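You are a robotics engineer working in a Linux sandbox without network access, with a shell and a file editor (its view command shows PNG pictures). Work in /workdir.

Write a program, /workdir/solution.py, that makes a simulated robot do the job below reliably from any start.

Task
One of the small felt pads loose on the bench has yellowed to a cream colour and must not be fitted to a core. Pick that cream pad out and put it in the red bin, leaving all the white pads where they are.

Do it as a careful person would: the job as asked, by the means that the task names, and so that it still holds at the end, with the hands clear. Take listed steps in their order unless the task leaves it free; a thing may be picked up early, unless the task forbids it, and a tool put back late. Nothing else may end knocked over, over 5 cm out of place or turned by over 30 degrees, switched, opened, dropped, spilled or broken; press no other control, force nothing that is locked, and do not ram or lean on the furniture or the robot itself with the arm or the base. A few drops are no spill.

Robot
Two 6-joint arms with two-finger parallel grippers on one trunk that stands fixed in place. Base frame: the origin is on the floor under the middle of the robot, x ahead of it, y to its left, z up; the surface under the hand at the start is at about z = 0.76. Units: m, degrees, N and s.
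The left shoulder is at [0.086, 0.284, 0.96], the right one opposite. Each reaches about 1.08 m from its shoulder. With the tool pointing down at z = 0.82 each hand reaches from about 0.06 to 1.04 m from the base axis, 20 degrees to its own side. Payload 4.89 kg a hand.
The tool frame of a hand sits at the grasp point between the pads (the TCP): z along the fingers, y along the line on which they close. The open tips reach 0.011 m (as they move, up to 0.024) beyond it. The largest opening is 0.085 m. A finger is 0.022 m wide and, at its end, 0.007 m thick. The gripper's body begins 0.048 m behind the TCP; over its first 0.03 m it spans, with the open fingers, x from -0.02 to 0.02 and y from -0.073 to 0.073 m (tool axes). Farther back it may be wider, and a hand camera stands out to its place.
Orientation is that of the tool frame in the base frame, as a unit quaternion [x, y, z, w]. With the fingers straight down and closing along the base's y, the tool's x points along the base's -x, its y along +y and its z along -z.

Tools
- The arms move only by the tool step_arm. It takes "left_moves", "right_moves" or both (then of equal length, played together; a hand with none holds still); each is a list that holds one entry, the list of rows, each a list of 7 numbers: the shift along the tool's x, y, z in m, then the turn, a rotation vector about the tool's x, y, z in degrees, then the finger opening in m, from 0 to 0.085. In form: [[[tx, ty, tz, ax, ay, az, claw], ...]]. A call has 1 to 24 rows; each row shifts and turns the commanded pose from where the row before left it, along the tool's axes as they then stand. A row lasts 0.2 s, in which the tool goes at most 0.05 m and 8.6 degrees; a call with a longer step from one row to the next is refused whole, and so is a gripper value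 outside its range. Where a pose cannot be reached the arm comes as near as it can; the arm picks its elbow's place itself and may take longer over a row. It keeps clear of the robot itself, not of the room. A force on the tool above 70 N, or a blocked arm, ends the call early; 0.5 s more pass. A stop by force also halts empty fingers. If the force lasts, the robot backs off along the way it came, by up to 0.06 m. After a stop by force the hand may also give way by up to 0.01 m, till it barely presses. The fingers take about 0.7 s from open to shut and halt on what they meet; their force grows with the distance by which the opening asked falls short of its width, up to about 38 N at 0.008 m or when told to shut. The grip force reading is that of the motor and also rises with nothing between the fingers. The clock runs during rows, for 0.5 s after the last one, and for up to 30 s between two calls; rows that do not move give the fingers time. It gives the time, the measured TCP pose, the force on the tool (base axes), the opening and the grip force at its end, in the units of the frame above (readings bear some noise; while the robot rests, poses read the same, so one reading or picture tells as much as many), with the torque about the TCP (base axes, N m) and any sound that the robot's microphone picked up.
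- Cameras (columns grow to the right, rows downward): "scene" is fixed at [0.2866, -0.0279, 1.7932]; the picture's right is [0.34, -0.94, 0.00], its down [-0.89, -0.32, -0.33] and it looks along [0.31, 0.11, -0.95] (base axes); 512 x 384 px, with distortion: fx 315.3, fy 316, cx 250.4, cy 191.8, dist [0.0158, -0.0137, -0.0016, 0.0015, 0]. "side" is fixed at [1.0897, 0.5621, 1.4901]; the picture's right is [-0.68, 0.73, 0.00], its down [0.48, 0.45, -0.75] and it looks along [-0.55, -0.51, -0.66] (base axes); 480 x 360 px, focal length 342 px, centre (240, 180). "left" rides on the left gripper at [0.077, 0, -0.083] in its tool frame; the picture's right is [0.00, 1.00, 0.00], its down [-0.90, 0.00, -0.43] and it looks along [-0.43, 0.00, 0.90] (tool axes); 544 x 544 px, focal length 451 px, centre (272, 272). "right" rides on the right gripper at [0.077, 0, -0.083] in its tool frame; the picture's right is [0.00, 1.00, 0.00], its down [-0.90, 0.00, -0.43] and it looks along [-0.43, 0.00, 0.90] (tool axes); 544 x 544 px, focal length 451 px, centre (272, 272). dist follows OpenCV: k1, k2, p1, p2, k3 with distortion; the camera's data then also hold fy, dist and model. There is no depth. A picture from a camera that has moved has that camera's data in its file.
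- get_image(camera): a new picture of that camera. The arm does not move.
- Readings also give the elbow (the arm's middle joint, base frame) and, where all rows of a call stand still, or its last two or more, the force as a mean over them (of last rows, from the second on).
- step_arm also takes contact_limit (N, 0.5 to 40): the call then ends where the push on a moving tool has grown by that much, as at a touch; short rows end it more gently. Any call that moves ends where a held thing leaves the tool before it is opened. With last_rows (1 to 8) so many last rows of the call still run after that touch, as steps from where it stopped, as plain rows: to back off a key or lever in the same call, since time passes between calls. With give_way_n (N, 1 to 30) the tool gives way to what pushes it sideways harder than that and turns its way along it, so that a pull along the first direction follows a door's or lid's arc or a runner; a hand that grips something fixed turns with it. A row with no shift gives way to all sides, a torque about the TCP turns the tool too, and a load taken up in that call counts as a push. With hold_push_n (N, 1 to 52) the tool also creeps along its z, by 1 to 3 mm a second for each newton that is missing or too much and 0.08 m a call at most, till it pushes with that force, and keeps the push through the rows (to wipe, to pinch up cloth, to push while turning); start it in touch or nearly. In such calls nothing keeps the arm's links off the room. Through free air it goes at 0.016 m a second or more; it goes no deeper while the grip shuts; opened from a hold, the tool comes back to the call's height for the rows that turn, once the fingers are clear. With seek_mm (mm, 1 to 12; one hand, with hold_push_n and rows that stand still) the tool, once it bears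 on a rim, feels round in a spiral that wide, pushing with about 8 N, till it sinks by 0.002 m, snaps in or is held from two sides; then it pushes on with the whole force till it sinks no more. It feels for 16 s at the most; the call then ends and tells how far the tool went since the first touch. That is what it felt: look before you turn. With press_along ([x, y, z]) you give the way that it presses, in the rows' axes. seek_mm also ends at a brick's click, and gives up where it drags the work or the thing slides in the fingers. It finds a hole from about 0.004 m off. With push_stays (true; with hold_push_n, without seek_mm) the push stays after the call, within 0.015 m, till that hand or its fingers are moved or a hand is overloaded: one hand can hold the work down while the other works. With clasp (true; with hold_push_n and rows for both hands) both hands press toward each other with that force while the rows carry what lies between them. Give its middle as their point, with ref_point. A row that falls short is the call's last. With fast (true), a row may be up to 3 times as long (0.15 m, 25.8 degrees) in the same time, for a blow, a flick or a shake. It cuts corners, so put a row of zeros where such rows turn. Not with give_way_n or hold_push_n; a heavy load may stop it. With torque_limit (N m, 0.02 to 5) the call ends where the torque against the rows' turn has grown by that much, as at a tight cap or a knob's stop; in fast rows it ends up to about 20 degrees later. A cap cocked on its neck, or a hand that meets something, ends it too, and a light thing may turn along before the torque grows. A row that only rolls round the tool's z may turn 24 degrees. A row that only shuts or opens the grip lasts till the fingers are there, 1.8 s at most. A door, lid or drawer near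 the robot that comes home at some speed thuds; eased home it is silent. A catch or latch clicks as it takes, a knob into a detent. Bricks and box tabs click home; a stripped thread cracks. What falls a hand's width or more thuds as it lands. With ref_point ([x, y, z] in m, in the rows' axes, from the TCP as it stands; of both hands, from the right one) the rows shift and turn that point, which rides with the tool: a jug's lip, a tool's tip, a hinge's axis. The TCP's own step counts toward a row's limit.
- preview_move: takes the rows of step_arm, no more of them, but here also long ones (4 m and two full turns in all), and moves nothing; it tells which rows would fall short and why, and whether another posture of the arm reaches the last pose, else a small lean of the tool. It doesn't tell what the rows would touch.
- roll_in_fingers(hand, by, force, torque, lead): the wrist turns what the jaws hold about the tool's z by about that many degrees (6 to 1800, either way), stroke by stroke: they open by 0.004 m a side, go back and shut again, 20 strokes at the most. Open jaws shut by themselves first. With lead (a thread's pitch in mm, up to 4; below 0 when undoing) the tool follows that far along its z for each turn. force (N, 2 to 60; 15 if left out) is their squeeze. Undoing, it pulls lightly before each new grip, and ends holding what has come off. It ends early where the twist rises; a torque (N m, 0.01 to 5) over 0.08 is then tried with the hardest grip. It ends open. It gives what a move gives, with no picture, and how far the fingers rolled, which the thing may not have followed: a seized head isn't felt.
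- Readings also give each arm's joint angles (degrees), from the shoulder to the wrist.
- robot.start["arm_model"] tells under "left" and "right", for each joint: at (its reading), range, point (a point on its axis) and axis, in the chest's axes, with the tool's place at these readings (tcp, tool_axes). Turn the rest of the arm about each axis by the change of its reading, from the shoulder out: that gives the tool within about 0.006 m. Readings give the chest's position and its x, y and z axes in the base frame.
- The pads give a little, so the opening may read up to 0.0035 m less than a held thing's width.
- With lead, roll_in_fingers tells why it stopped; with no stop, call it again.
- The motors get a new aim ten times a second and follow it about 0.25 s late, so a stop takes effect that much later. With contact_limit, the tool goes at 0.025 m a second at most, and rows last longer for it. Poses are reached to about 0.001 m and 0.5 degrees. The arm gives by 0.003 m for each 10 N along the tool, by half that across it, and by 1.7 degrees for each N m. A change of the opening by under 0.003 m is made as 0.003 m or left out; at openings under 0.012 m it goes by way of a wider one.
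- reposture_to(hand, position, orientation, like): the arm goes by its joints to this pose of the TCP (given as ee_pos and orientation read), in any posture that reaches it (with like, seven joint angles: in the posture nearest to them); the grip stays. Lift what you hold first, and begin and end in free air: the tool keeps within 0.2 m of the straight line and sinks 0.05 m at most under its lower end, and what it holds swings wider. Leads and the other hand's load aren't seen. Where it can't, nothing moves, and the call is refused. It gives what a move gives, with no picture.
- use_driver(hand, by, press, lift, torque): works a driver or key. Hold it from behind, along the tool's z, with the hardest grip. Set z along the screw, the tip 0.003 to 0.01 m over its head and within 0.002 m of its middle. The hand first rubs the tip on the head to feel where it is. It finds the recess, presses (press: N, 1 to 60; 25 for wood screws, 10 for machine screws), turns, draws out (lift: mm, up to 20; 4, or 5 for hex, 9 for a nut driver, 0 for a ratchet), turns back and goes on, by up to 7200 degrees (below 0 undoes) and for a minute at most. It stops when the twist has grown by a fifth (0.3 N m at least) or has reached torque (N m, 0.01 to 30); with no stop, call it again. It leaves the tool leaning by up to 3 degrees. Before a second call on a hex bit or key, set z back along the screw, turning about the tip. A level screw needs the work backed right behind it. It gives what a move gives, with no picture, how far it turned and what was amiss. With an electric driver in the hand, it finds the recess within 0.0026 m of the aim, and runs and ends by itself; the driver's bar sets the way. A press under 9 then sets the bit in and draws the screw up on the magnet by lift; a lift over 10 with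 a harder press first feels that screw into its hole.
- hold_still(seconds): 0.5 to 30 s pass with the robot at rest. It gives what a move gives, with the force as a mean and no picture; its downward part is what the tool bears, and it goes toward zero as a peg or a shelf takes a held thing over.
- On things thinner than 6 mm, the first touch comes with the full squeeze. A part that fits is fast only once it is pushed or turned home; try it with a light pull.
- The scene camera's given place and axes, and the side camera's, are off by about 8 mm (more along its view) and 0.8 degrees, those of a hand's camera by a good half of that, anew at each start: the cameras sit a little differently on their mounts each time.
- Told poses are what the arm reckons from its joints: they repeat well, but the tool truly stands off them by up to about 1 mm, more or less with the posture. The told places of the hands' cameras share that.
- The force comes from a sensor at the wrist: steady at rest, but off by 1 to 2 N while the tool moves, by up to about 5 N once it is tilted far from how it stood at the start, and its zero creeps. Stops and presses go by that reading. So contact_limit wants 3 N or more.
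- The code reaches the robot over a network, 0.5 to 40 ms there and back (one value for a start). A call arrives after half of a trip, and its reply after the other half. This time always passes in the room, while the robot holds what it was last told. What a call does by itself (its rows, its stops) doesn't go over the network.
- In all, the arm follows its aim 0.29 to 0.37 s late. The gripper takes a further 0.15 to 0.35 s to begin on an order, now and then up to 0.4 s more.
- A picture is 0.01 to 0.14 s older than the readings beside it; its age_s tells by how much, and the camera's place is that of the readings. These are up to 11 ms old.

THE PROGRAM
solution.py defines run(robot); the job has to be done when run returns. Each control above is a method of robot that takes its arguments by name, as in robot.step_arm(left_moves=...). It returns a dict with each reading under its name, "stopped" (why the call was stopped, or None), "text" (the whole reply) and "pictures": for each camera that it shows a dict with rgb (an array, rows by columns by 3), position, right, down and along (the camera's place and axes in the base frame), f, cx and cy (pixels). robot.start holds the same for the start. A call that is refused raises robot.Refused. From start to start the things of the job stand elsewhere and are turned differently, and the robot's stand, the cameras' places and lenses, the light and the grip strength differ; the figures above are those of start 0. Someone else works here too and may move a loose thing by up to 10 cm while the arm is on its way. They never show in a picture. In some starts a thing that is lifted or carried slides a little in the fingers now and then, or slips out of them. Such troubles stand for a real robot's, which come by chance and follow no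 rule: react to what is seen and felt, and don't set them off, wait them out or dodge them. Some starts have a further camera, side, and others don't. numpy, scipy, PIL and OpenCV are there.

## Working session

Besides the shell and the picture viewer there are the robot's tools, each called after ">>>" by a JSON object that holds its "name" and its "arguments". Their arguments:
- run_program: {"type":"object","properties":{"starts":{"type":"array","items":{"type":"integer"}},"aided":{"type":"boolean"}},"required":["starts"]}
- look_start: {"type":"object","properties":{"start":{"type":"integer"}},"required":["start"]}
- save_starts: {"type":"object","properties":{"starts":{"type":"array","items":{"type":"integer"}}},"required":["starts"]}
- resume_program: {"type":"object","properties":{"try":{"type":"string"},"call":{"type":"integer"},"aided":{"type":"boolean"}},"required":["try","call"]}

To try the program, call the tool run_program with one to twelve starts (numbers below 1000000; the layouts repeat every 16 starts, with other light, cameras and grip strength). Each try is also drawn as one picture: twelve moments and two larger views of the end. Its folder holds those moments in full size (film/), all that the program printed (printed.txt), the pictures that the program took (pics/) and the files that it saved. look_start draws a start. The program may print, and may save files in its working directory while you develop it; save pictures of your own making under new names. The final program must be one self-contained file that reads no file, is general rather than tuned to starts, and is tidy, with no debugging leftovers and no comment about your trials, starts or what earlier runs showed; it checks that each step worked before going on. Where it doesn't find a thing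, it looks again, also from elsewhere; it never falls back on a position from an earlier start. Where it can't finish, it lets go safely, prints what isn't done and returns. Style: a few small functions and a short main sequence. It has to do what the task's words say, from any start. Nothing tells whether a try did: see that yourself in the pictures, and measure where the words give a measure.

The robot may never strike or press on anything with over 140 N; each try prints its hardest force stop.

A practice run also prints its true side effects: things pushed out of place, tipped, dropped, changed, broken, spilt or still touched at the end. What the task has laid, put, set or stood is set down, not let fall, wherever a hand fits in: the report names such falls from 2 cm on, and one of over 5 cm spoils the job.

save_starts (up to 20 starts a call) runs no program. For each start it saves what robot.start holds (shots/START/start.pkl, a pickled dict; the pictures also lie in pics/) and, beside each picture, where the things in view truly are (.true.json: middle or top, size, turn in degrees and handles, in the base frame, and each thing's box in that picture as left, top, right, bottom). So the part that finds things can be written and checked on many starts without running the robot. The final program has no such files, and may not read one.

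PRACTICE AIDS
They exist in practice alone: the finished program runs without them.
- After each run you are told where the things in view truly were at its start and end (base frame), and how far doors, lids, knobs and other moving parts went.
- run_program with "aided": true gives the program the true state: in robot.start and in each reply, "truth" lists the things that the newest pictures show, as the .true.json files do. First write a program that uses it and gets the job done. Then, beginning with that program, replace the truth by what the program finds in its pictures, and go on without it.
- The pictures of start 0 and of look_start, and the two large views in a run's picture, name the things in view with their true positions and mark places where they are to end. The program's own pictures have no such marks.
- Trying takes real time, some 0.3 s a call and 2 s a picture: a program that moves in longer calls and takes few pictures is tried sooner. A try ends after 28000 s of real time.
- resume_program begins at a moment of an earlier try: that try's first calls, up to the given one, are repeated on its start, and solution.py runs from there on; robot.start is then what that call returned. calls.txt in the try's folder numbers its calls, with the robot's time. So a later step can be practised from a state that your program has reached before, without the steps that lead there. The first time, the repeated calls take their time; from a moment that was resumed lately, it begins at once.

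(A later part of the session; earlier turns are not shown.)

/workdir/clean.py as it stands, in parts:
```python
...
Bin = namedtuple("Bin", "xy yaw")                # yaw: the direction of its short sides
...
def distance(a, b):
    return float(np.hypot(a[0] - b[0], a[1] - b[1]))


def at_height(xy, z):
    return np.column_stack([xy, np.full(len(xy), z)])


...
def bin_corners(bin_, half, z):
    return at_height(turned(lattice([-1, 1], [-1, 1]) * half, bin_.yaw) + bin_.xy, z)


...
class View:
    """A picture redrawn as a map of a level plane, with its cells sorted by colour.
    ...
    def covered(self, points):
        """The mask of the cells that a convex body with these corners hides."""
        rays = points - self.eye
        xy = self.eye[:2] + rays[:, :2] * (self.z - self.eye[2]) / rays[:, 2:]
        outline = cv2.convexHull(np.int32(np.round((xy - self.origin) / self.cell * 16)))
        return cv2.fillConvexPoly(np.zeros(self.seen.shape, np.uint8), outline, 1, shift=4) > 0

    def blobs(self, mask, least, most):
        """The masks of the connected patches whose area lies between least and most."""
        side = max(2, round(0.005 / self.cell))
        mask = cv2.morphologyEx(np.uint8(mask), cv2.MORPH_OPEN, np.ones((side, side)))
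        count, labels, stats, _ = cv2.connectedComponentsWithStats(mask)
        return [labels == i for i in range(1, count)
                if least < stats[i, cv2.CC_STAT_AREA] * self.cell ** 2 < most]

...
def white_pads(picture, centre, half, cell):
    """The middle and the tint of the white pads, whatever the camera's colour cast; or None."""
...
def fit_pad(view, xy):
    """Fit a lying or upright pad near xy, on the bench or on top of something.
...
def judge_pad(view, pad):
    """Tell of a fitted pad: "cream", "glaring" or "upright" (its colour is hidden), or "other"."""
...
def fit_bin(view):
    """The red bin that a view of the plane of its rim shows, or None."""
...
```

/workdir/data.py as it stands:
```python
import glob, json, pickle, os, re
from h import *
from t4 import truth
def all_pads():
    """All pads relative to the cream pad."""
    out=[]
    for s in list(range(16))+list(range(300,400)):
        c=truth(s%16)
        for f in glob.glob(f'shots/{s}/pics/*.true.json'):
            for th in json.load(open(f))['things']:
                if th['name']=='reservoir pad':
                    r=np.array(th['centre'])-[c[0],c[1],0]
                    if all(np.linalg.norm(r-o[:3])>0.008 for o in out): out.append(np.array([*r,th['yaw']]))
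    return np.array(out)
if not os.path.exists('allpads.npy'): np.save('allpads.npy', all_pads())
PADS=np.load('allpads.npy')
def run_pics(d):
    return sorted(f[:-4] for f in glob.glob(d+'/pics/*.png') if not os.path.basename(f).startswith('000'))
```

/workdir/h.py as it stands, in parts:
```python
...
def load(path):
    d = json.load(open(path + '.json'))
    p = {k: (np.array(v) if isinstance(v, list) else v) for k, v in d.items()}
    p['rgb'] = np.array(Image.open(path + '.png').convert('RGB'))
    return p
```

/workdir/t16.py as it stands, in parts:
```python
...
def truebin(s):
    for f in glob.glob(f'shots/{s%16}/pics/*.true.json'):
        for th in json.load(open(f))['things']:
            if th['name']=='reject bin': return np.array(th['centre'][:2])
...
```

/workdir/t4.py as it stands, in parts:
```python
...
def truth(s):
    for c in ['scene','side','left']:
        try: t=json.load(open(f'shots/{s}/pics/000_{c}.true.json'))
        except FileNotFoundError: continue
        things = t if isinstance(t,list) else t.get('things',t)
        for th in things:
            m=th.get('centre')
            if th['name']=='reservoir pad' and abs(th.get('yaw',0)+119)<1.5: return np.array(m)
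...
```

View /workdir/binfit.png

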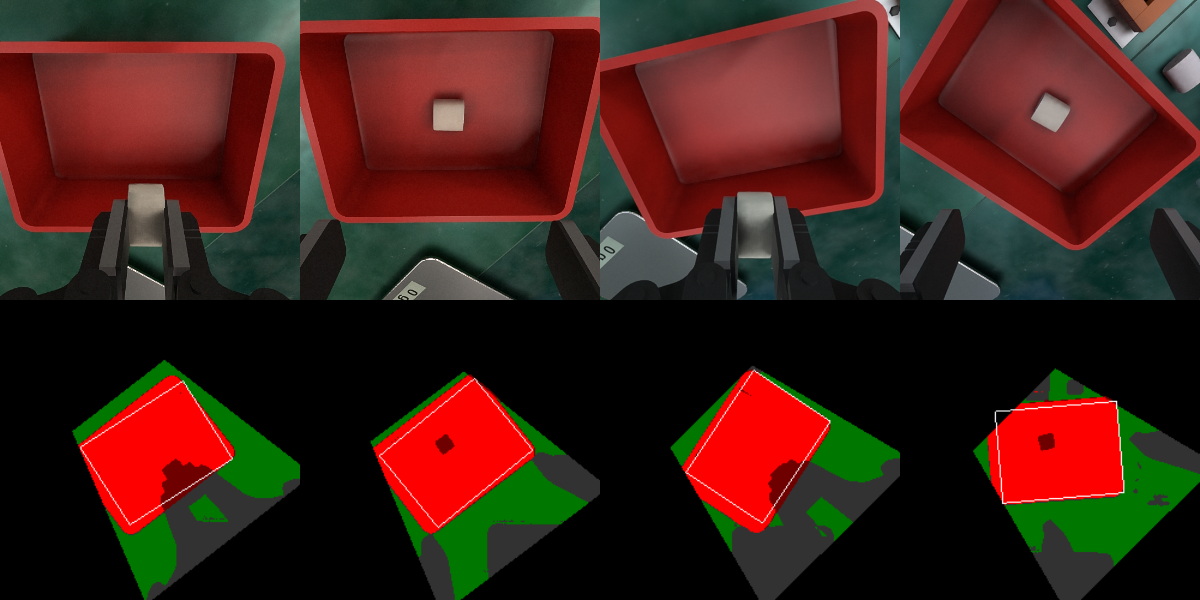

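```bash
cd /workdir && cat > t17.py <<'E'
from t16 import *
_climb=S.climb; last=[]
def climb(*a):
    r=_climb(*a); last.append(r); return r
S.climb=climb
def one(d):
    s=int(d.split('start')[1]); t=truth(s%16); b=truebin(s); white=None; raised=[]; ratio=[]
    for f in [f for f in run_pics(d) if f.endswith('left')]:
        p=load(f)
        if white is None:
            r=S.white_pads(p,t[:2]+[-0.13,-0.09],0.3,0.0015); white=r[1] if r else None; continue
        if S.distance(p['position'],t)<0.13 and p['position'][2]<1.0 and len(raised)<2:
            v=S.View(p,t,0.065,0.0007,white); pad=S.fit_pad(v,t[:2])
            if S.judge_pad(v,pad)!='other': raised.append(round(last[-1][3]*1000))
        elif S.distance(p['position'],b)<0.15 and p['position'][2]<1.05 and not ratio:
            v=S.View(p,b,0.25,0.002,white,S.BIN_RIM_Z); S.fit_bin(v); q=last[-1]; bn=S.Bin(q[:2],q[2])
            fit=v.covered(np.vstack([S.bin_corners(bn,S.BIN_RIM_HALF,S.BIN_RIM_Z),S.bin_corners(bn,S.BIN_FLOOR_HALF,S.BENCH_Z)]))
            red=v.covered(S.at_height(v.xy[max(v.blobs(v.red,0.008,0.07),key=np.sum)],v.z)); ratio.append(round(float(red.sum()/(fit&v.seen).sum())**0.5,3))
    return s,raised,ratio
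if __name__=='__main__':
    with Pool(2) as P: R=P.map(one,sorted(glob.glob('runs/02[089]_*')+glob.glob('runs/01[2689]_*')+glob.glob('runs/006_*')))
    print(sorted((r[2][0],r[1],r[0]) for r in R if r[2]))
    print([(r[0],r[1]) for r in R if not r[2]])
E
python t17.py
```

```text
[(0.958, [0, 0], 1634), (0.975, [0, 0], 2161), (0.977, [0, 0], 221), (0.98, [0, 0], 1668), (0.98, [0, 0], 2107), (0.981, [0, 0], 3010), (0.982, [0, 0], 212), (0.984, [0, 0], 398), (0.985, [0, 0], 246), (0.985, [0, 0], 398), (0.988, [0, 0], 420), (0.988, [0, 0], 1600), (0.991, [0, 0], 3027), (0.994, [0, 0], 102), (0.994, [0, 0], 2045), (0.995, [0, 0], 1719), (0.996, [0, 0], 210), (0.997, [0, 0], 3096), (1.0, [0, 0], 2119), (1.001, [0, 0], 3044), (1.002, [0, 0], 2028), (1.007, [0, 0], 1787), (1.008, [0, 0], 214), (1.008, [0, 0], 216), (1.011, [0, 0], 1702), (1.013, [0, 0], 213), (1.013, [0, 0], 222), (1.014, [0, 0], 1617), (1.015, [0, 0], 237), (1.018, [0, 0], 325), (1.025, [0, 0], 373), (1.026, [0, 0], 220), (1.026, [0, 0], 312), (1.026, [0, 0], 312), (1.026, [0, 0], 375), (1.027, [0, 0], 1736), (1.028, [2, 0], 2062), (1.036, [0, 0], 3078), (1.039, [0, 0], 219), (1.041, [0, 0], 2011), (1.046, [0, 0], 336), (1.053, [0, 0], 379), (1.053, [0, 0], 1685), (1.06, [0, 0], 1651), (1.063, [0, 0], 117), (1.068, [2, 0], 208), (1.101, [10, 4], 3061), (1.105, [10, 8], 2144)]
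[(318, []), (367, [0, 0]), (400, [0, 0]), (402, [0, 0]), (406, [0, 0]), (407, [0, 0]), (359, [0, 0]), (361, [0, 0]), (367, [0, 0]), (426, [0, 0]), (1753, [0, 0]), (1770, [4, 0]), (2079, [0, 0]), (2090, [0, 0]), (2137, [0, 0]), (2191, [0, 0])]
```

```bash
cd /workdir && cmp clean.py solution.py && wc -l solution.py && cat solution.py | sed -n 1,450p
```

```text
864 solution.py
"""Pick the cream felt pad from among the white ones and set it down in the red bin.

A pose is the array [x, y, z, yaw, lean_x, lean_y]: the TCP, the tool's turn about the
vertical, and how far the fingers lean toward the base's x and y (angles in radians).
"""
from collections import namedtuple
from itertools import product

import cv2
import numpy as np
from scipy import ndimage
from scipy.spatial.transform import Rotation

BENCH_Z = 0.76
BENCH_MIDDLE, BENCH_HALF = (0.72, 0.0), 0.7
NEAREST_X = 0.3                 # the hands keep this far ahead of the trunk
PAD_WIDTH, PAD_THICKNESS, PAD_LENGTH = 0.032, 0.018, 0.030
PAD_Z = BENCH_Z + PAD_THICKNESS / 2
BIN_RIM_HALF, BIN_FLOOR_HALF = np.array([0.0765, 0.1015]), np.array([0.062, 0.087])
BIN_RIM_Z, BIN_FLOOR_Z = BENCH_Z + 0.085, BENCH_Z + 0.003

FULL_OPENING, RELEASE_OPENING, LIGHT_GRIP_OPENING = 0.085, 0.044, 0.017
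HELD_WIDTHS = (0.004, 0.025)    # one felt pad, squashed by the grip
TIP_REACH, TIP_HALF_WIDTH, TIP_THICKNESS = 0.024, 0.011, 0.007
CAMERA_IN_TOOL = (0.077, 0, -0.083)
WRIST_TO_TCP, WRIST_LINK, WRIST_OFFSET = 0.242, 0.1, 0.133
MAX_STRETCH = 0.803             # shoulder to wrist, with the elbow still a little bent
TRAVEL_Z = BENCH_Z + 0.135      # a carried pad clears the bin's rim
WIDE_LOOK, CARRYING_LOOK = 0.24, 0.18    # from the TCP to the place looked at
CLOSE_LOOK, SHADED_LOOK = 0.135, 0.06
BRIGHT, CLIPPED = 232, 249      # picture values from which tints fade, and are lost
CASTS = [(0, 0), (0.05, -0.05), (-0.05, 0.05), (0.1, 0.1), (-0.1, -0.1)]    # guesses at white's tint
TOUCH_N = 4
ATTEMPTS = 10

Pad = namedtuple("Pad", "centre yaw upright")    # yaw: the direction of its width
Bin = namedtuple("Bin", "xy yaw")                # yaw: the direction of its short sides
Sighting = namedtuple("Sighting", "pad verdict view yaw")    # yaw: that of the hand


class Setback(Exception):
    """A step did not work out; the job goes on from a fresh look."""


# ---------------------------------------------------------------- geometry

def turned(points, yaw):
    """2D points turned about the origin."""
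    cos, sin = np.cos(yaw), np.sin(yaw)
    return np.asarray(points) @ [[cos, sin], [-sin, cos]]


def distance(a, b):
    return float(np.hypot(a[0] - b[0], a[1] - b[1]))


def at_height(xy, z):
    return np.column_stack([xy, np.full(len(xy), z)])


def lattice(*axes):
    return np.array(list(product(*axes)))


def leaning(lean_x, lean_y):
    return Rotation.from_rotvec([lean_y, -lean_x, 0])


def rotation(pose):
    return leaning(*pose[4:]) * Rotation.from_euler("yz", [np.pi, pose[3]])


def tool_axis(pose):
    lean = np.hypot(*pose[4:])
    return np.array([*pose[4:] * np.sinc(lean / np.pi), -np.cos(lean)])


def shifted(pose, shift):
    return np.concatenate([pose[:3] + shift, pose[3:]])


def finger_tips(pose, opening):
    """Points all over the ends of both fingers."""
    across = opening / 2 + np.linspace(0, TIP_THICKNESS, 3)
    points = lattice(np.linspace(-TIP_HALF_WIDTH, TIP_HALF_WIDTH, 5), [*across, *-across], [TIP_REACH])
    return rotation(pose).apply(points) + pose[:3]


def lowered_to(pose, opening, z):
    """The pose moved along the fingers till their lowest corner is at height z."""
    axis = tool_axis(pose)
    return shifted(pose, axis * (z - finger_tips(pose, opening)[:, 2].min()) / axis[2])


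def bin_corners(bin_, half, z):
    return at_height(turned(lattice([-1, 1], [-1, 1]) * half, bin_.yaw) + bin_.xy, z)


def is_over(bin_, xy, margin=0.0):
    return bool((abs(turned(np.subtract(xy[:2], bin_.xy), -bin_.yaw)) < BIN_RIM_HALF + margin).all())


def bin_clearance(bin_, pose, opening):
    """The least distance between the bin's walls and the fingers, gripper body and camera."""
    span = np.linspace(-1, 1, 9)
    hand = np.vstack([lattice([-0.014, 0.014], span * (opening / 2 + 0.025), [0, -0.025]),
                      lattice([-0.02, 0.02], span * 0.073, [-0.048]),
                      lattice(0.068 + span * 0.03, [-0.022, 0, 0.022], [-0.069])])
    points = np.vstack([rotation(pose).apply(hand) + pose[:3], finger_tips(pose, opening)])
    xy = abs(turned(points[:, :2] - bin_.xy, -bin_.yaw))
    beside = np.maximum((BIN_FLOOR_HALF - xy).min(1), (xy - BIN_RIM_HALF).max(1))
    return np.maximum(beside, points[:, 2] - BIN_RIM_Z).min()


def pad_height(upright):
    return PAD_LENGTH if upright else PAD_THICKNESS


def pad_ends(pad):
    """The rims of a pad's two flat, oval ends."""
    angle = np.linspace(0, 2 * np.pi, 20, endpoint=False)
    wide, thick = (np.sign(c) * abs(c) ** 0.85 * size / 2 for c, size in
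                   ((np.cos(angle), PAD_WIDTH), (np.sin(angle), PAD_THICKNESS)))
    ends = []
    for side in (-1, 1):
        along = np.full(len(angle), side * PAD_LENGTH / 2)
        y, z = (thick, along) if pad.upright else (along, thick)
        ends.append(np.column_stack([turned(np.column_stack([wide, y]), pad.yaw), z]) + pad.centre)
    return ends


# ---------------------------------------------------------------- seeing

def project(picture, points):
    """The columns and rows at which points appear in a picture."""
    rays = points - picture["position"]
    depth = np.maximum(rays @ picture["along"], 1e-3)
    u, v = rays @ picture["right"] / depth, rays @ picture["down"] / depth
    k1, k2, p1, p2, k3 = picture.get("dist", np.zeros(5))
    r2 = np.minimum(u * u + v * v, 2.0)
    gain = 1 + r2 * (k1 + r2 * (k2 + r2 * k3))
    u, v = (u * gain + 2 * p1 * u * v + p2 * (r2 + 2 * u * u),
            v * gain + 2 * p2 * u * v + p1 * (r2 + 2 * v * v))
    return (np.float32(picture["cx"] - 0.5 + picture["f"] * u),
            np.float32(picture["cy"] - 0.5 + picture.get("fy", picture["f"]) * v))


class View:
    """A picture redrawn as a map of a level plane, with its cells sorted by colour.

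    white is the tint (log of red and green over blue) of a white pad in that camera.
    """

    def __init__(self, picture, centre, half, cell, white, z=PAD_Z):
        self.eye, self.cell, self.z = np.asarray(picture["position"]), cell, z
        self.origin = np.asarray(centre[:2]) - half
        steps = np.arange(0, 2 * half, cell)
        self.xy = np.dstack(np.meshgrid(steps, steps)) + self.origin
        column, row = project(picture, np.dstack([self.xy, np.full(self.xy.shape[:2], z)]))
        blur = np.clip(0.5 * cell * picture["f"] / (self.eye[2] - z), 0.4, 1.5)
        rgb = cv2.GaussianBlur(np.float32(picture["rgb"]), (0, 0), blur)
        self.seen = (column > 1) & (column < rgb.shape[1] - 2) & (row > 1) & (row < rgb.shape[0] - 2)
        rgb = 1 + cv2.remap(rgb, column, row, cv2.INTER_LINEAR)

        self.level, self.peak = rgb.mean(2), rgb.max(2)
        self.glaring = self.peak > CLIPPED
        self.tint = np.log(rgb[..., :2] / rgb[..., 2:])
        tint = self.tint - white
        green = tint[..., 1] - tint[..., 0]
        yellow = np.where(self.glaring, tint.max(2), tint.mean(2))    # clipping only hides yellow
        self.bench = self.seen & (green > 0.16) & (green < 1.4) & (abs(tint[..., 1] - 0.25) < 0.4)
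        self.red = self.seen & (green < -0.55) & (tint[..., 1] < -0.3 * green)
        self.pale = self.seen & (abs(green) < 0.11) & (abs(yellow) < 0.16) & (self.level > 40)
        brightest = ndimage.maximum_filter(self.level * self.pale, round(0.04 / cell))
        self.lit = self.pale & (self.level > np.maximum(60, 0.62 * brightest))    # shade looks yellowish
        readable = self.lit & (abs(green) < 0.06) & (rgb[..., 2] < CLIPPED)
        self.cream = readable * np.interp(yellow, [0.04, 0.06, 0.12, 0.15], [0, 1, 1, 0])

    def area(self, weights):
        return weights.sum() * self.cell ** 2

    def covered(self, points):
        """The mask of the cells that a convex body with these corners hides."""
        rays = points - self.eye
        xy = self.eye[:2] + rays[:, :2] * (self.z - self.eye[2]) / rays[:, 2:]
        outline = cv2.convexHull(np.int32(np.round((xy - self.origin) / self.cell * 16)))
        return cv2.fillConvexPoly(np.zeros(self.seen.shape, np.uint8), outline, 1, shift=4) > 0

    def blobs(self, mask, least, most):
        """The masks of the connected patches whose area lies between least and most."""
        side = max(2, round(0.005 / self.cell))
        mask = cv2.morphologyEx(np.uint8(mask), cv2.MORPH_OPEN, np.ones((side, side)))
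        count, labels, stats, _ = cv2.connectedComponentsWithStats(mask)
        return [labels == i for i in range(1, count)
                if least < stats[i, cv2.CC_STAT_AREA] * self.cell ** 2 < most]

    def room(self, free):
        """Each cell's distance from the nearest one that is not free; negative within those."""
        return self.cell * (ndimage.distance_transform_edt(free) - ndimage.distance_transform_edt(~free))

    def grown(self, mask, margin):
        """A mask widened by a margin, or narrowed by a negative one."""
        side = 2 * round(abs(margin) / self.cell) + 1
        change = cv2.dilate if margin > 0 else cv2.erode
        return change(np.uint8(mask), cv2.getStructuringElement(cv2.MORPH_ELLIPSE, (side, side))) > 0

    def band(self, mask, near, far):
        """The mask of the cells between two distances from another mask."""
        return self.grown(mask, far) & ~self.grown(mask, near)


def single_pads(view):
    """The middle and the usual tint of the pads that lie singly on the bench; None if too few."""
    places, tops = [], np.zeros_like(view.seen)
    for blob in view.blobs(view.seen & ~view.bench, 700e-6, 2200e-6):
        top = blob & view.pale & (view.level > max(90, 0.68 * view.level[blob].max()))
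        if top.sum() > 0.35 * blob.sum() and np.ptp(view.xy[blob], axis=0).max() < 0.06:
            places.append(view.xy[blob].mean(0))
            tops |= top & view.grown(blob, -0.003)
    if len(places) < 5 or not tops.any():
        return None
    unclipped = view.peak <= max(BRIGHT, np.percentile(view.peak[tops], 4))
    return np.median(places, axis=0), np.percentile(view.tint[tops & unclipped], 35, axis=0)


def white_pads(picture, centre, half, cell):
    """The middle and the tint of the white pads, whatever the camera's colour cast; or None."""
    for cast in CASTS:
        rough = single_pads(View(picture, centre, half, cell, cast))
        if rough:
            return single_pads(View(picture, centre, half, cell, rough[1])) or rough
    return None


def cream_spots(view, count):
    """The places and weights of the likeliest cream patches: pad-sized ones, on lone things."""
    def area_within(side):
        cells = round(side / view.cell) | 1
        return cv2.boxFilter(cream, -1, (cells, cells), normalize=False) * view.cell ** 2

    lone = sum(view.blobs(view.pale, 300e-6, 2500e-6))
    solid = view.grown(view.grown(view.pale, -0.005), 0.005)
    cream = view.cream * solid * (0.2 + 0.8 * lone)
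    area = 2 * area_within(0.044) - area_within(0.07)
    peaks = ndimage.gaussian_filter(area, 0.006 / view.cell)
    spots = []
    for _ in range(count):
        best = np.unravel_index(peaks.argmax(), peaks.shape)
        if area[best] > 15e-6:
            spots.append((view.xy[best], area[best]))
        peaks[np.linalg.norm(view.xy - view.xy[best], axis=2) < 0.04] = -np.inf
    return spots


def climb(score, starts, steps, rounds):
    """The parameters with the highest score that ever finer steps from these starts lead to."""
    moves = [sign * move for move in np.diag(steps) if move.any() for sign in (1, -1)]
    results = []
    for best in np.array(starts, float):
        value = score(best)
        for scale in 0.5 ** np.arange(rounds):
            before = -np.inf
            while value > before:
                before = value
                for move in moves:
                    trial = score(best + scale * move)
                    if trial > value:
                        best, value = best + scale * move, trial
        results.append((value, best))
    return max(results, key=lambda result: result[0])[1]


def pad_faces(view, pad):
    """The masks of a pad's curved side and of the flat end that faces the camera."""
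    ends = pad_ends(pad)
    end = np.zeros_like(view.seen)
    for rim in ends:
        if (view.eye - rim.mean(0)) @ (rim.mean(0) - pad.centre) > 0:
            end = view.covered(rim)
    return view.covered(np.vstack(ends)) & ~end, end


def fit_pad(view, xy):
    """Fit a lying or upright pad near xy, on the bench or on top of something.

    Only the curved side of the yellowed pad is cream; its ends look like any other pad's.
    """
    as_side = np.where(view.pale, np.maximum(1.2 * view.cream - 0.2, 0.8 * view.glaring - 0.2), -1)
    as_end = np.where(view.pale, 0.5 - view.cream, -1)

    def posed(values):
        x, y, yaw, raised, upright = values
        rest = np.array([x, y, BENCH_Z + pad_height(upright) / 2])
        sight = view.eye - rest
        return Pad(rest + sight * np.clip(raised, 0, 0.04) / sight[2], yaw, bool(upright))

    def score(values):
        side, end = pad_faces(view, posed(values))
        return as_side[side].sum() + as_end[end].sum()

    starts = [[*xy, yaw, 0, upright] for yaw in np.radians(range(0, 180, 30)) for upright in (0, 1)]
    resting = climb(score, starts, [0.004, 0.004, 0.2, 0, 0], 4)
    raised = climb(score, [resting], [0.002, 0.002, 0.1, 0.008, 0], 3)
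    return posed(raised if raised[3] > 0.01 else resting)


def judge_pad(view, pad):
    """Tell of a fitted pad: "cream", "glaring" or "upright" (its colour is hidden), or "other"."""
    side, end = pad_faces(view, pad)
    body, top = side | end, end if pad.upright else side
    if view.area(top & view.pale) < 350e-6 or view.pale[body].mean() < 0.75:
        return "other"
    as_bright = view.pale & (view.level > 0.83 * np.median(view.level[top]))
    merging = as_bright[view.band(body, 0.002, 0.0045)].mean()
    if merging > 0.45 or view.area(view.cream[view.band(body, 0.003, 0.015)]) > 70e-6:
        return "other"    # a stain, or part of something larger
    readable = view.grown(side, -0.001) & view.lit & ((view.peak < BRIGHT) | (view.cream > 0.5))
    cream, white = view.area(view.cream[readable]), view.area(1 - view.cream[readable])
    purity = 6 if merging > 0.1 else 3 if cream < 400e-6 else 2
    if cream > max(150e-6, purity * white):
        return "cream"
    if pad.upright:
        return "upright" if view.area(as_bright & view.band(end, 0.0015, 0.006)) < 15e-6 else "other"
    glaring = white < 150e-6 and merging < 0.3 and np.median(view.peak[side]) > BRIGHT
    return "glaring" if glaring else "other"


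def pad_sized(view, mask):
    """The places of the pad-sized patches of a mask."""
    return [view.xy[blob].mean(0) for blob in view.blobs(mask, 250e-6, 1800e-6)]


def newcomers(view, earlier):
    """The places of pad-sized pale things that an earlier view lacks."""
    return pad_sized(view, view.lit & ~earlier.grown(earlier.pale, 0.003))


def likeliest_pad(view, xy):
    """The place of the creamiest patch in view, else that of the pad nearest to xy."""
    places = [place for place, _ in cream_spots(view, 1)] or pad_sized(view, view.lit)
    return min(places, key=lambda place: distance(place, xy), default=xy)


def fit_bin(view):
    """The red bin that a view of the plane of its rim shows, or None."""
    def outline(values):
        bin_ = Bin(values[:2], values[2])
        return view.covered(np.vstack([bin_corners(bin_, BIN_RIM_HALF, BIN_RIM_Z),
                                       bin_corners(bin_, BIN_FLOOR_HALF, BENCH_Z)]))

    for blob in sorted(view.blobs(view.red, 0.008, 0.07), key=np.sum, reverse=True):
        red = view.covered(at_height(view.xy[blob], view.z))
        evidence = np.select([red, view.bench, view.seen], [1, -1, -0.2], 0)
        starts = [[*view.xy[red].mean(0), yaw] for yaw in np.radians([0, 45, 90, 135])]
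        values = climb(lambda v: evidence[outline(v)].sum(), starts, [0.016, 0.016, 0.2], 4)
        fitted = outline(values)
        if (fitted & red).sum() > max(0.6 * fitted.sum(), 0.85 * red.sum()):
            return Bin(values[:2], values[2])
    return None


# ---------------------------------------------------------------- moving

class Arm:
    """One arm with its gripper and camera."""

    def __init__(self, robot, name):
        self.robot, self.name, self.reading = robot, name, robot.start
        self.shoulder = np.add(robot.start["chest position"], robot.start["arm_model"][name]["point"][0])
        self.opening = FULL_OPENING
        self.white, self.knows_white = CASTS[0], False

    @property
    def pose(self):
        tool = Rotation.from_quat(self.reading[self.name + "_orientation"])
        axis = tool.apply([0, 0, 1])
        lean = axis[:2] / np.sinc(np.arccos(np.clip(-axis[2], -1, 1)) / np.pi)
        ahead = (leaning(*lean).inv() * tool).apply([-1, 0, 0])
        return np.array([*self.reading[self.name + "_ee_pos"], np.arctan2(ahead[1], ahead[0]), *lean])

    @property
    def width(self):
        return self.reading[self.name + "_width"]

    @property
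    def holding(self):
        return self.opening == 0 and HELD_WIDTHS[0] < self.width < HELD_WIDTHS[1]

    def heading(self, xy):
        return np.arctan2(xy[1] - self.shoulder[1], xy[0] - self.shoulder[0])

    def reaches(self, pose):
        axis = tool_axis(pose)
        wrist = pose[:3] - WRIST_TO_TCP * axis - self.shoulder
        radius = np.hypot(*wrist[:2])
        lean = np.arctan2(axis[:2] @ wrist[:2] / radius, -axis[2])
        out = np.sqrt(max(radius ** 2 - WRIST_OFFSET ** 2, 0))
        return np.hypot(out - WRIST_LINK * np.cos(lean), wrist[2] - WRIST_LINK * np.sin(lean)) < MAX_STRETCH

    def aim(self, point, back=0.0, yaw=None, max_lean=40):
        """The most upright pose in reach that points at point from back metres off, or None."""
        heading = self.heading(point)
        for lean in np.radians(range(0, max_lean + 1, 2)):
            pose = np.array([*point, heading if yaw is None else yaw, *turned([lean, 0], heading)])
            pose = shifted(pose, -back * tool_axis(pose))
            if self.reaches(pose):
                return pose
        return None

    def play(self, rows, **options):
        """Run rows; tell whether they all ran."""
        for first in range(0, len(rows), 24):
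            moves = [np.array(rows[first:first + 24], float).tolist()]
            self.reading = self.robot.step_arm(**{self.name + "_moves": moves}, **options)
            if self.reading["stopped"]:
                return False
        return True

    def rows_to(self, goal, step):
        start = self.pose
        turn = abs(goal[3] - start[3]) + np.linalg.norm(goal[4:] - start[4:])
        count = 1 + int(max(np.linalg.norm(goal[:3] - start[:3]) / step, turn / np.radians(8)))
        poses = np.linspace(start, goal, count + 1)
        rows = []
        for here, there in zip(poses, [*poses[1:], goal]):
            into_tool = rotation(here).inv()
            rows.append([*into_tool.apply(there[:3] - here[:3]),
                         *(into_tool * rotation(there)).as_rotvec(degrees=True), self.opening])
        return rows

    def move(self, goal):
        """Go straight to a pose through free air."""
        if not self.play(self.rows_to(goal, 0.035)):
            raise Setback(self.reading["stopped"])
        if np.linalg.norm(self.pose[:3] - goal[:3]) > 0.012:
            raise Setback(f"the {self.name} hand fell short of its goal")

    def creep(self, goal):
        """Go slowly to a pose, stopping at a touch; tell how far above it the hand ends."""
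        self.play(self.rows_to(goal, 0.004), contact_limit=TOUCH_N)
        return self.pose[2] - goal[2]

    def above(self, pose):
        """The pose at travelling height over a lower one."""
        if pose[2] > TRAVEL_Z - 0.01:
            return pose
        upright = self.aim([*pose[:2], TRAVEL_Z], yaw=pose[3])
        same_lean = shifted(pose, [0, 0, TRAVEL_Z - pose[2]])
        return same_lean if upright is None or self.reaches(same_lean) else upright
```

```bash
cd /workdir && cat solution.py | sed -n 450,900p
```

```text
    def rise(self):
        if self.pose[2] < TRAVEL_Z - 0.01:
            self.move(self.above(self.pose))

    def travel(self, goal):
        """Go to a pose, or as far as over it, without sinking below travelling height."""
        if goal is None:
            raise Setback(f"a place lies beyond the {self.name} hand's reach")
        self.rise()
        self.move(self.above(goal))

    def hover(self, xy, height):
        """Point the fingers and the camera at a place on the bench from some way off."""
        self.travel(self.aim([*xy[:2], PAD_Z], height, max_lean=46))

    def park(self):
        """Wait beside the trunk, clear of the other arm and of the fixed cameras' view."""
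        home = np.array([*self.shoulder + [0.34, 0.13 * np.sign(self.shoulder[1]), 0.12], 0, 0, 0])
        if np.linalg.norm(self.pose[:3] - home[:3]) > 0.02:
            self.travel(home)

    def set_fingers(self, opening):
        self.opening = opening
        for _ in range(3):
            before = self.width
            self.play([[0, 0, 0, 0, 0, 0, opening]])
            if abs(self.width - opening) < 0.003 or (opening == 0 and abs(self.width - before) < 0.002):
                return
        raise Setback(f"the {self.name} fingers did not follow")

    def grip(self):
        """Ease the pad up in a light grip first, so that the full squeeze cannot press it down."""
        self.opening = LIGHT_GRIP_OPENING
        self.play([[0, 0, 0, 0, 0, 0, self.opening]])
        self.play(self.rows_to(shifted(self.pose, [0, 0, 0.004]), 0.005))
        self.set_fingers(0)

    def picture(self):
        return take_picture(self.robot, self.name)

    def view(self, centre, half, cell, z=PAD_Z):
        return View(self.picture(), centre, half, cell, self.white, z)


def take_picture(robot, camera):
    return robot.get_image(camera=camera)["pictures"][camera]


# ---------------------------------------------------------------- planning

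def plan_look(arm, xy, yaw, back, bin_):
    """The pose for a close look at a pad, moved aside where the bin's rim would hide it."""
    away = (xy - bin_.xy) / distance(xy, bin_.xy)
    for aside in (0, 0.02, 0.04, 0.055):
        pose = arm.aim([*xy + aside * away, PAD_Z], back, yaw)
        if pose is None:
            raise Setback(f"a pad lies beyond the {arm.name} hand's reach")
        sight = rotation(pose).apply(CAMERA_IN_TOOL) + pose[:3] - [*xy, PAD_Z]
        if not is_over(bin_, xy + sight[:2] * (BIN_RIM_Z - PAD_Z) / sight[2], margin=0.025):
            break
    return pose


def plan_grasp(arm, sighting, bin_, blocked):
    """The pose and opening that grip the pad with the most room for the fingers.

    Flat faces are preferred, since the pad may roll between fingers on its rounded edges.
    Closing directions in blocked have run into something before.
    """
    pad, view = sighting.pad, sighting.view
    own = view.grown(view.covered(np.vstack(pad_ends(pad))), 0.003)
    room = view.room(view.bench | own | (view.level < 40))
    heading, foot_z = arm.heading(pad.centre), pad.centre[2] - pad_height(pad.upright) / 2
    plans = []
    for quarter, gap, slide in product(range(4), (0.01, 0.007, 0.005, 0.003), (0, -0.005, 0.005)):
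        twist = (pad.yaw + quarter * np.pi / 2 - heading + np.pi) % (2 * np.pi) - np.pi
        yaw, on_edges = heading + twist, quarter % 2
        pose = arm.aim(pad.centre + [*turned([slide, 0], yaw), 0], 0.02, yaw, max_lean=30)
        if pose is None or abs(twist) > np.radians(125):
            continue
        opening = 2 * gap + (PAD_WIDTH if on_edges else pad_height(not pad.upright))
        pose = lowered_to(pose, opening, foot_z + 0.0025)
        tips = finger_tips(pose, opening)
        cells = (tips[:, 1::-1] - view.origin[::-1]).T / view.cell
        margin = min(gap, ndimage.map_coordinates(room, cells, order=1, mode="nearest").min(),
                     bin_clearance(bin_, pose, opening))
        drawbacks = (0.003 * on_edges + 0.1 * abs(slide) + 0.0005 * abs(yaw - sighting.yaw)
                     + max(0, tips[:, 2].max() - foot_z - 0.011)
                     + 0.005 * sum(abs(np.cos(yaw - other)) > 0.9 for other in blocked))
        plans.append((margin - drawbacks, pose, opening))
    if not plans:
        raise Setback("the cream pad lies out of reach")
    return max(plans, key=lambda plan: plan[0])[1:]


def plan_release(arm, bin_, max_lean, least_room):
    """The pose that lays the pad on the bin's floor clear of its walls; None if there is none."""
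    heading = arm.heading(bin_.xy)
    plans = []
    for offset in lattice([-0.03, -0.015, 0, 0.015, 0.03], [-0.04, -0.02, 0, 0.02, 0.04]):
        aimed = arm.aim([*bin_.xy + turned(offset, bin_.yaw), BIN_FLOOR_Z], 0.03, max_lean=max_lean)
        for twist in np.radians(range(-105, 106, 15)) if aimed is not None else ():
            pose = np.array([*aimed[:3], heading + twist, *aimed[4:]])
            pose = lowered_to(pose, RELEASE_OPENING, BIN_FLOOR_Z + 0.001)
            room = bin_clearance(bin_, pose, RELEASE_OPENING)
            if room > least_room:
                drawbacks = (0.05 * np.hypot(*offset) + 0.01 * np.hypot(*pose[4:])
                             + 0.001 * abs(pose[3] - arm.pose[3]))
                plans.append((min(room, 0.012) - drawbacks, pose))
    return max(plans, key=lambda plan: plan[0])[1] if plans else None


def free_place(view, near, arms, needed):
    """The bare spot of the bench nearest to near that these arms reach upright, or None."""
    free = view.room(view.bench) > needed
    for arm in arms:
        free &= np.linalg.norm(view.xy - arm.shoulder[:2], axis=2) < 0.85
    places = view.xy[free]
    return places[np.linalg.norm(places - near[:2], axis=1).argmin()] if len(places) else None


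def camera_error(first, second):
    """How far the second sighting is off, told from one made with the hand turned otherwise."""
    apart = complex(*(second.pad.centre - first.pad.centre)[:2])
    error = apart / (1 - np.exp(1j * (first.yaw - second.yaw)))
    return np.array([error.real, error.imag, 0])


# ---------------------------------------------------------------- the job

class Job:
    """The steps of the job, and what has been seen so far."""

    def __init__(self, robot):
        self.robot = robot
        self.arms = [Arm(robot, "left"), Arm(robot, "right")]
        self.bin = None
        self.heap = np.array(BENCH_MIDDLE)    # the middle of the loose pads
        self.overviews = []                   # the bench in the fixed cameras
        self.first_overviews = []
        self.new_places = []                  # where pads have appeared since those
        self.last_place = None                # where the cream pad was last seen or held
        self.lifted = False
        self.overhang = 0.0                   # how far the held pad may hang below the finger tips
        self.blocked = []                     # closing directions that have run into something

    def carrier(self):
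        return next((arm for arm in self.arms if arm.holding), None)

    def arm_for(self, xy):
        """Of the arms that reach xy at ease, the one nearer the bin; the other gets out of its way."""
        easy = [arm for arm in self.arms if arm.aim([*xy[:2], PAD_Z], 0.02, max_lean=8) is not None]
        goal = self.bin.xy if easy and self.bin else xy
        chosen = min(easy or self.arms, key=lambda arm: distance(arm.shoulder, goal))
        for arm in self.arms:
            if arm is not chosen:
                arm.park()
        return chosen

    def sweep(self, near):
        """Look over the bench with the hand cameras, nearest places first."""
        places = lattice([0.48, 0.68, 0.88], [-0.5, -0.25, 0, 0.25, 0.5])
        for place in sorted(places, key=lambda xy: distance(xy, near)):
            yield self.arm_for(place), place

    def survey(self):
        """With both arms out of the way, find the pads and the bin in the fixed cameras."""
        for arm in self.arms:
            arm.park()
        cameras = sorted(set(self.robot.start["pictures"]) - {"left", "right"})
        self.overviews, heaps, bins = [], [], []
        for picture in (take_picture(self.robot, camera) for camera in cameras):
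            heap, white = white_pads(picture, BENCH_MIDDLE, BENCH_HALF, 0.0025) or (None, CASTS[0])
            self.overviews.append(View(picture, BENCH_MIDDLE, BENCH_HALF, 0.0025, white))
            heaps += [] if heap is None else [heap]
            bins.append(fit_bin(View(picture, BENCH_MIDDLE, BENCH_HALF, 0.004, white, BIN_RIM_Z)))
        self.first_overviews = self.first_overviews or self.overviews
        self.new_places = sum(map(newcomers, self.overviews, self.first_overviews), [])
        self.heap = heaps[0] if heaps else self.heap
        self.bin = next(filter(None, bins), None) or self.search_bin()

    def search_bin(self):
        for arm, place in self.sweep(self.bin.xy if self.bin else BENCH_MIDDLE):
            arm.hover(place, WIDE_LOOK)
            found = fit_bin(arm.view(place, 0.35, 0.003, BIN_RIM_Z))
            if found:
                return found
        raise Setback("no red bin is to be seen")

    def learn_white(self, arm):
        """Measure the tint of the white pads in a hand's camera."""
        if arm.knows_white:
            return
        for place in self.heap + [[0, 0], [0, -0.1], [0, 0.1], [-0.1, 0], [0.1, 0]]:
            arm.hover(place, WIDE_LOOK)
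            pads = white_pads(arm.picture(), place, 0.3, 0.0015)
            if pads:
                arm.white, arm.knows_white = pads[1], True
                return
        raise Setback("too few white pads are in view to judge colours by")

    def sight(self, arm, xy, yaw, back=CLOSE_LOOK, search=False):
        """Look closely at the pad at xy, or with search at the likeliest one around it."""
        xy = xy[:2]
        pose = plan_look(arm, xy, yaw, back, self.bin)
        arm.travel(pose)
        if pose[2] < arm.pose[2] - 0.02 and bin_clearance(self.bin, pose, FULL_OPENING) > 0.01:
            arm.creep(pose)
        picture = arm.picture()
        if search:
            xy = likeliest_pad(View(picture, xy, 0.07, 0.001, arm.white), xy)
        view = View(picture, xy, 0.065, 0.0007, arm.white)
        pad = fit_pad(view, xy)
        return Sighting(pad, judge_pad(view, pad), view, yaw)

    def identify(self, arm, xy):
        """Sight the likeliest pad around xy; if it glares, put it in the hand's shadow."""
        sighting = self.sight(arm, xy, arm.heading(xy), search=True)
        for twist in np.radians([0, -35, 35]):
            if sighting.verdict == "glaring":
                sighting = self.sight(arm, sighting.pad.centre, arm.heading(xy) + twist, SHADED_LOOK)
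        return sighting

    def likely_places(self):
        """Where the cream pad may be: in the overviews, near its last place, then anywhere."""
        def spots_around(arm, place):
            self.learn_white(arm)
            arm.hover(place, WIDE_LOOK)
            return [xy for xy, _ in cream_spots(arm.view(place, 0.3, 0.002), 3)]

        near = self.heap if self.last_place is None else self.last_place
        hints = [spot for view in self.overviews for spot in cream_spots(view, 6)]
        hints.sort(key=lambda spot: -spot[1] / (1 + (distance(spot[0], near) / 0.15) ** 2))
        yield from sorted((xy for xy in self.new_places if distance(xy, near) < 0.3),
                          key=lambda xy: distance(xy, near))
        yield from (xy for xy, _ in hints[:2])
        if self.last_place is not None:
            yield self.last_place
            yield from spots_around(self.arm_for(near), near)
        yield from (xy for xy, _ in hints[2:5])
        for arm, place in self.sweep(near):
            yield from spots_around(arm, place)

    def is_accessible(self, xy):
        in_reach = any(arm.aim([*xy[:2], PAD_Z], 0.02, max_lean=30) is not None for arm in self.arms)
        return in_reach and xy[0] > NEAREST_X and not is_over(self.bin, xy)

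    def is_cream(self, sighting):
        """By its colour or, where that is hidden, as the one that has been lifted and put elsewhere."""
        is_new = self.lifted and any(distance(sighting.pad.centre, xy) < 0.04 for xy in self.new_places)
        return sighting.verdict == "cream" or (is_new and sighting.verdict != "other")

    def find_pad(self):
        """The arm that has the cream pad in close view, and its sighting."""
        tried = []
        for xy in filter(self.is_accessible, self.likely_places()):
            if any(distance(xy, other) < 0.025 for other in tried):
                continue
            tried.append(xy)
            arm = self.arm_for(xy)
            self.learn_white(arm)
            sighting = self.identify(arm, xy)
            if self.is_cream(sighting):
                self.last_place = sighting.pad.centre
                return arm, sighting
        raise Setback("no cream pad is to be seen")

    def sight_again(self, arm, earlier, yaw):
        sighting = self.sight(arm, earlier.pad.centre, yaw)
        if sighting.verdict == "other" or distance(sighting.pad.centre, earlier.pad.centre) > 0.018:
            raise Setback("the cream pad is no longer seen where it was")
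        return sighting

    def pick(self, arm, first):
        """Grip and lift the pad, having seen it from two sides to cancel the camera's error."""
        yaw = plan_grasp(arm, first, self.bin, self.blocked)[0][3]
        if abs(yaw - first.yaw) < np.radians(50):
            first = self.sight_again(arm, first, yaw - np.copysign(np.radians(60), yaw - first.yaw))
        second = self.sight_again(arm, first, yaw)
        grasp, opening = plan_grasp(arm, second, self.bin, self.blocked)
        error = camera_error(first, second)
        if np.linalg.norm(error) > 0.011:
            raise Setback("two looks at the cream pad disagree")
        grasp = shifted(grasp, -error)
        if abs(grasp[3] - yaw) > np.radians(20):
            arm.travel(grasp)
        arm.set_fingers(opening)
        arm.move(shifted(grasp, -0.05 * tool_axis(grasp)))
        self.overhang = arm.creep(grasp)
        if self.overhang > 0.004:
            self.blocked.append(grasp[3])
            if len(self.blocked) < 3 or self.overhang > 0.018:
                raise Setback("the fingers met something on their way down")
            arm.move(shifted(arm.pose, [0, 0, 0.002]))    # hemmed in: take it by its top
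        arm.grip()
        if not arm.holding:
            arm.set_fingers(opening)
            raise Setback("the fingers did not close on one pad")
        self.lifted, self.blocked = True, []
        arm.rise()

    def look_into_bin(self, arm):
        """Find the bin anew from straight above it; gives that view."""
        height = CARRYING_LOOK
        for _ in range(4):
            arm.hover(self.bin.xy, height)
            view = arm.view(self.bin.xy, 0.25, 0.002, BIN_RIM_Z)
            found, expected = fit_bin(view), self.bin
            self.bin = found or expected
            if found and distance(found.xy, expected.xy) < 0.035:
                return view
            height = CARRYING_LOOK if found else 0.29
        raise Setback("the bin is not where it was")

    def lay_down(self, arm, pose):
        """Lower the pad till it touches down, let go and lift the hand clear."""
        arm.travel(pose)
        arm.move(shifted(pose, [0, 0, TRAVEL_Z - pose[2] - 0.015]))
        short = arm.creep(pose)
        if not arm.holding:
            raise Setback("the pad slipped out of the fingers")
        if short > 0.018 + self.overhang:
            self.overhang = min(self.overhang + 0.008, 0.02)    # the pad may have slid down
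            raise Setback("the hand met something on its way down")
        self.last_place = arm.pose[:2]
        arm.set_fingers(RELEASE_OPENING)
        arm.rise()
        arm.set_fingers(FULL_OPENING)

    def release_pose(self, arm):
        """Where an arm lets go in the bin; None if that is better left to the other arm."""
        if arm is not min(self.arms, key=lambda other: distance(other.shoulder, self.bin.xy)):
            return plan_release(arm, self.bin, max_lean=10, least_room=0.007)
        pose = plan_release(arm, self.bin, max_lean=26, least_room=-np.inf)
        if pose is None:
            raise Setback("the bin stands out of reach")
        return pose

    def put_in_bin(self, arm):
        """Lay the held pad in the bin; False if this arm cannot get into it."""
        if self.release_pose(arm) is None:
            return False
        self.look_into_bin(arm)
        pose = self.release_pose(arm)
        if pose is not None:
            self.lay_down(arm, pose)
        return pose is not None

    def put_on_bench(self, arm):
        """Lay the held pad on a bare part of the bench that both arms reach."""
        wishes = (free_place(view, self.heap, self.arms, needed)
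                  for needed in (0.09, 0.06, 0.04) for view in self.overviews)
        for wish in (xy for xy in wishes if xy is not None):
            arm.hover(wish, CARRYING_LOOK)
            place = free_place(arm.view(wish, 0.12, 0.002), wish, self.arms, 0.04)
            if place is not None:
                return self.lay_down(arm, lowered_to(arm.aim([*place, BENCH_Z]), RELEASE_OPENING,
                                                     BENCH_Z + 0.001))
        raise Setback("the bench has no bare place for the pad")

    def pad_is_in_bin(self, arm):
        self.learn_white(arm)
        view = self.look_into_bin(arm)
        floor = view.covered(bin_corners(self.bin, BIN_RIM_HALF - 0.005, BIN_RIM_Z))
        return bool(view.blobs(view.pale & floor & (view.level > 80), 80e-6, 1200e-6))

    def attempt(self):
        """Take the job as far as it goes from how things stand; tell whether it is done."""
        self.survey()
        arm = self.carrier()
        if arm is None:
            lost_near_bin = self.last_place is not None and distance(self.last_place, self.bin.xy) < 0.2
            if lost_near_bin and self.pad_is_in_bin(self.arm_for(self.bin.xy)):
                return True
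            arm, sighting = self.find_pad()
            self.pick(arm, sighting)
        if self.put_in_bin(arm):
            return self.pad_is_in_bin(arm)
        self.put_on_bench(arm)
        return False

    def recover(self):
        """Lift the hands clear, note where a carried pad was, and open empty fingers."""
        for arm in self.arms:
            if arm.opening == 0:
                self.last_place = arm.pose[:2]
                arm.set_fingers(0)
            arm.rise()
            if not arm.holding and arm.width < FULL_OPENING - 0.003:
                arm.set_fingers(FULL_OPENING)

    def finish(self):
        """Lay down whatever is still held and draw both hands back."""
        if self.carrier():
            self.put_on_bench(self.carrier())
        for arm in self.arms:
            arm.park()


def run(robot):
    job = Job(robot)

    def tried(step):
        try:
            return step()
        except (Setback, robot.Refused) as setback:
            print(f"Setback: {setback}")
            if step != job.recover:
                tried(job.recover)
            return False

    done = any(tried(job.attempt) for _ in range(ATTEMPTS))
    tried(job.finish)
    print("The cream pad is in the red bin." if done else "Not done: the cream pad is not in the red bin.")
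```

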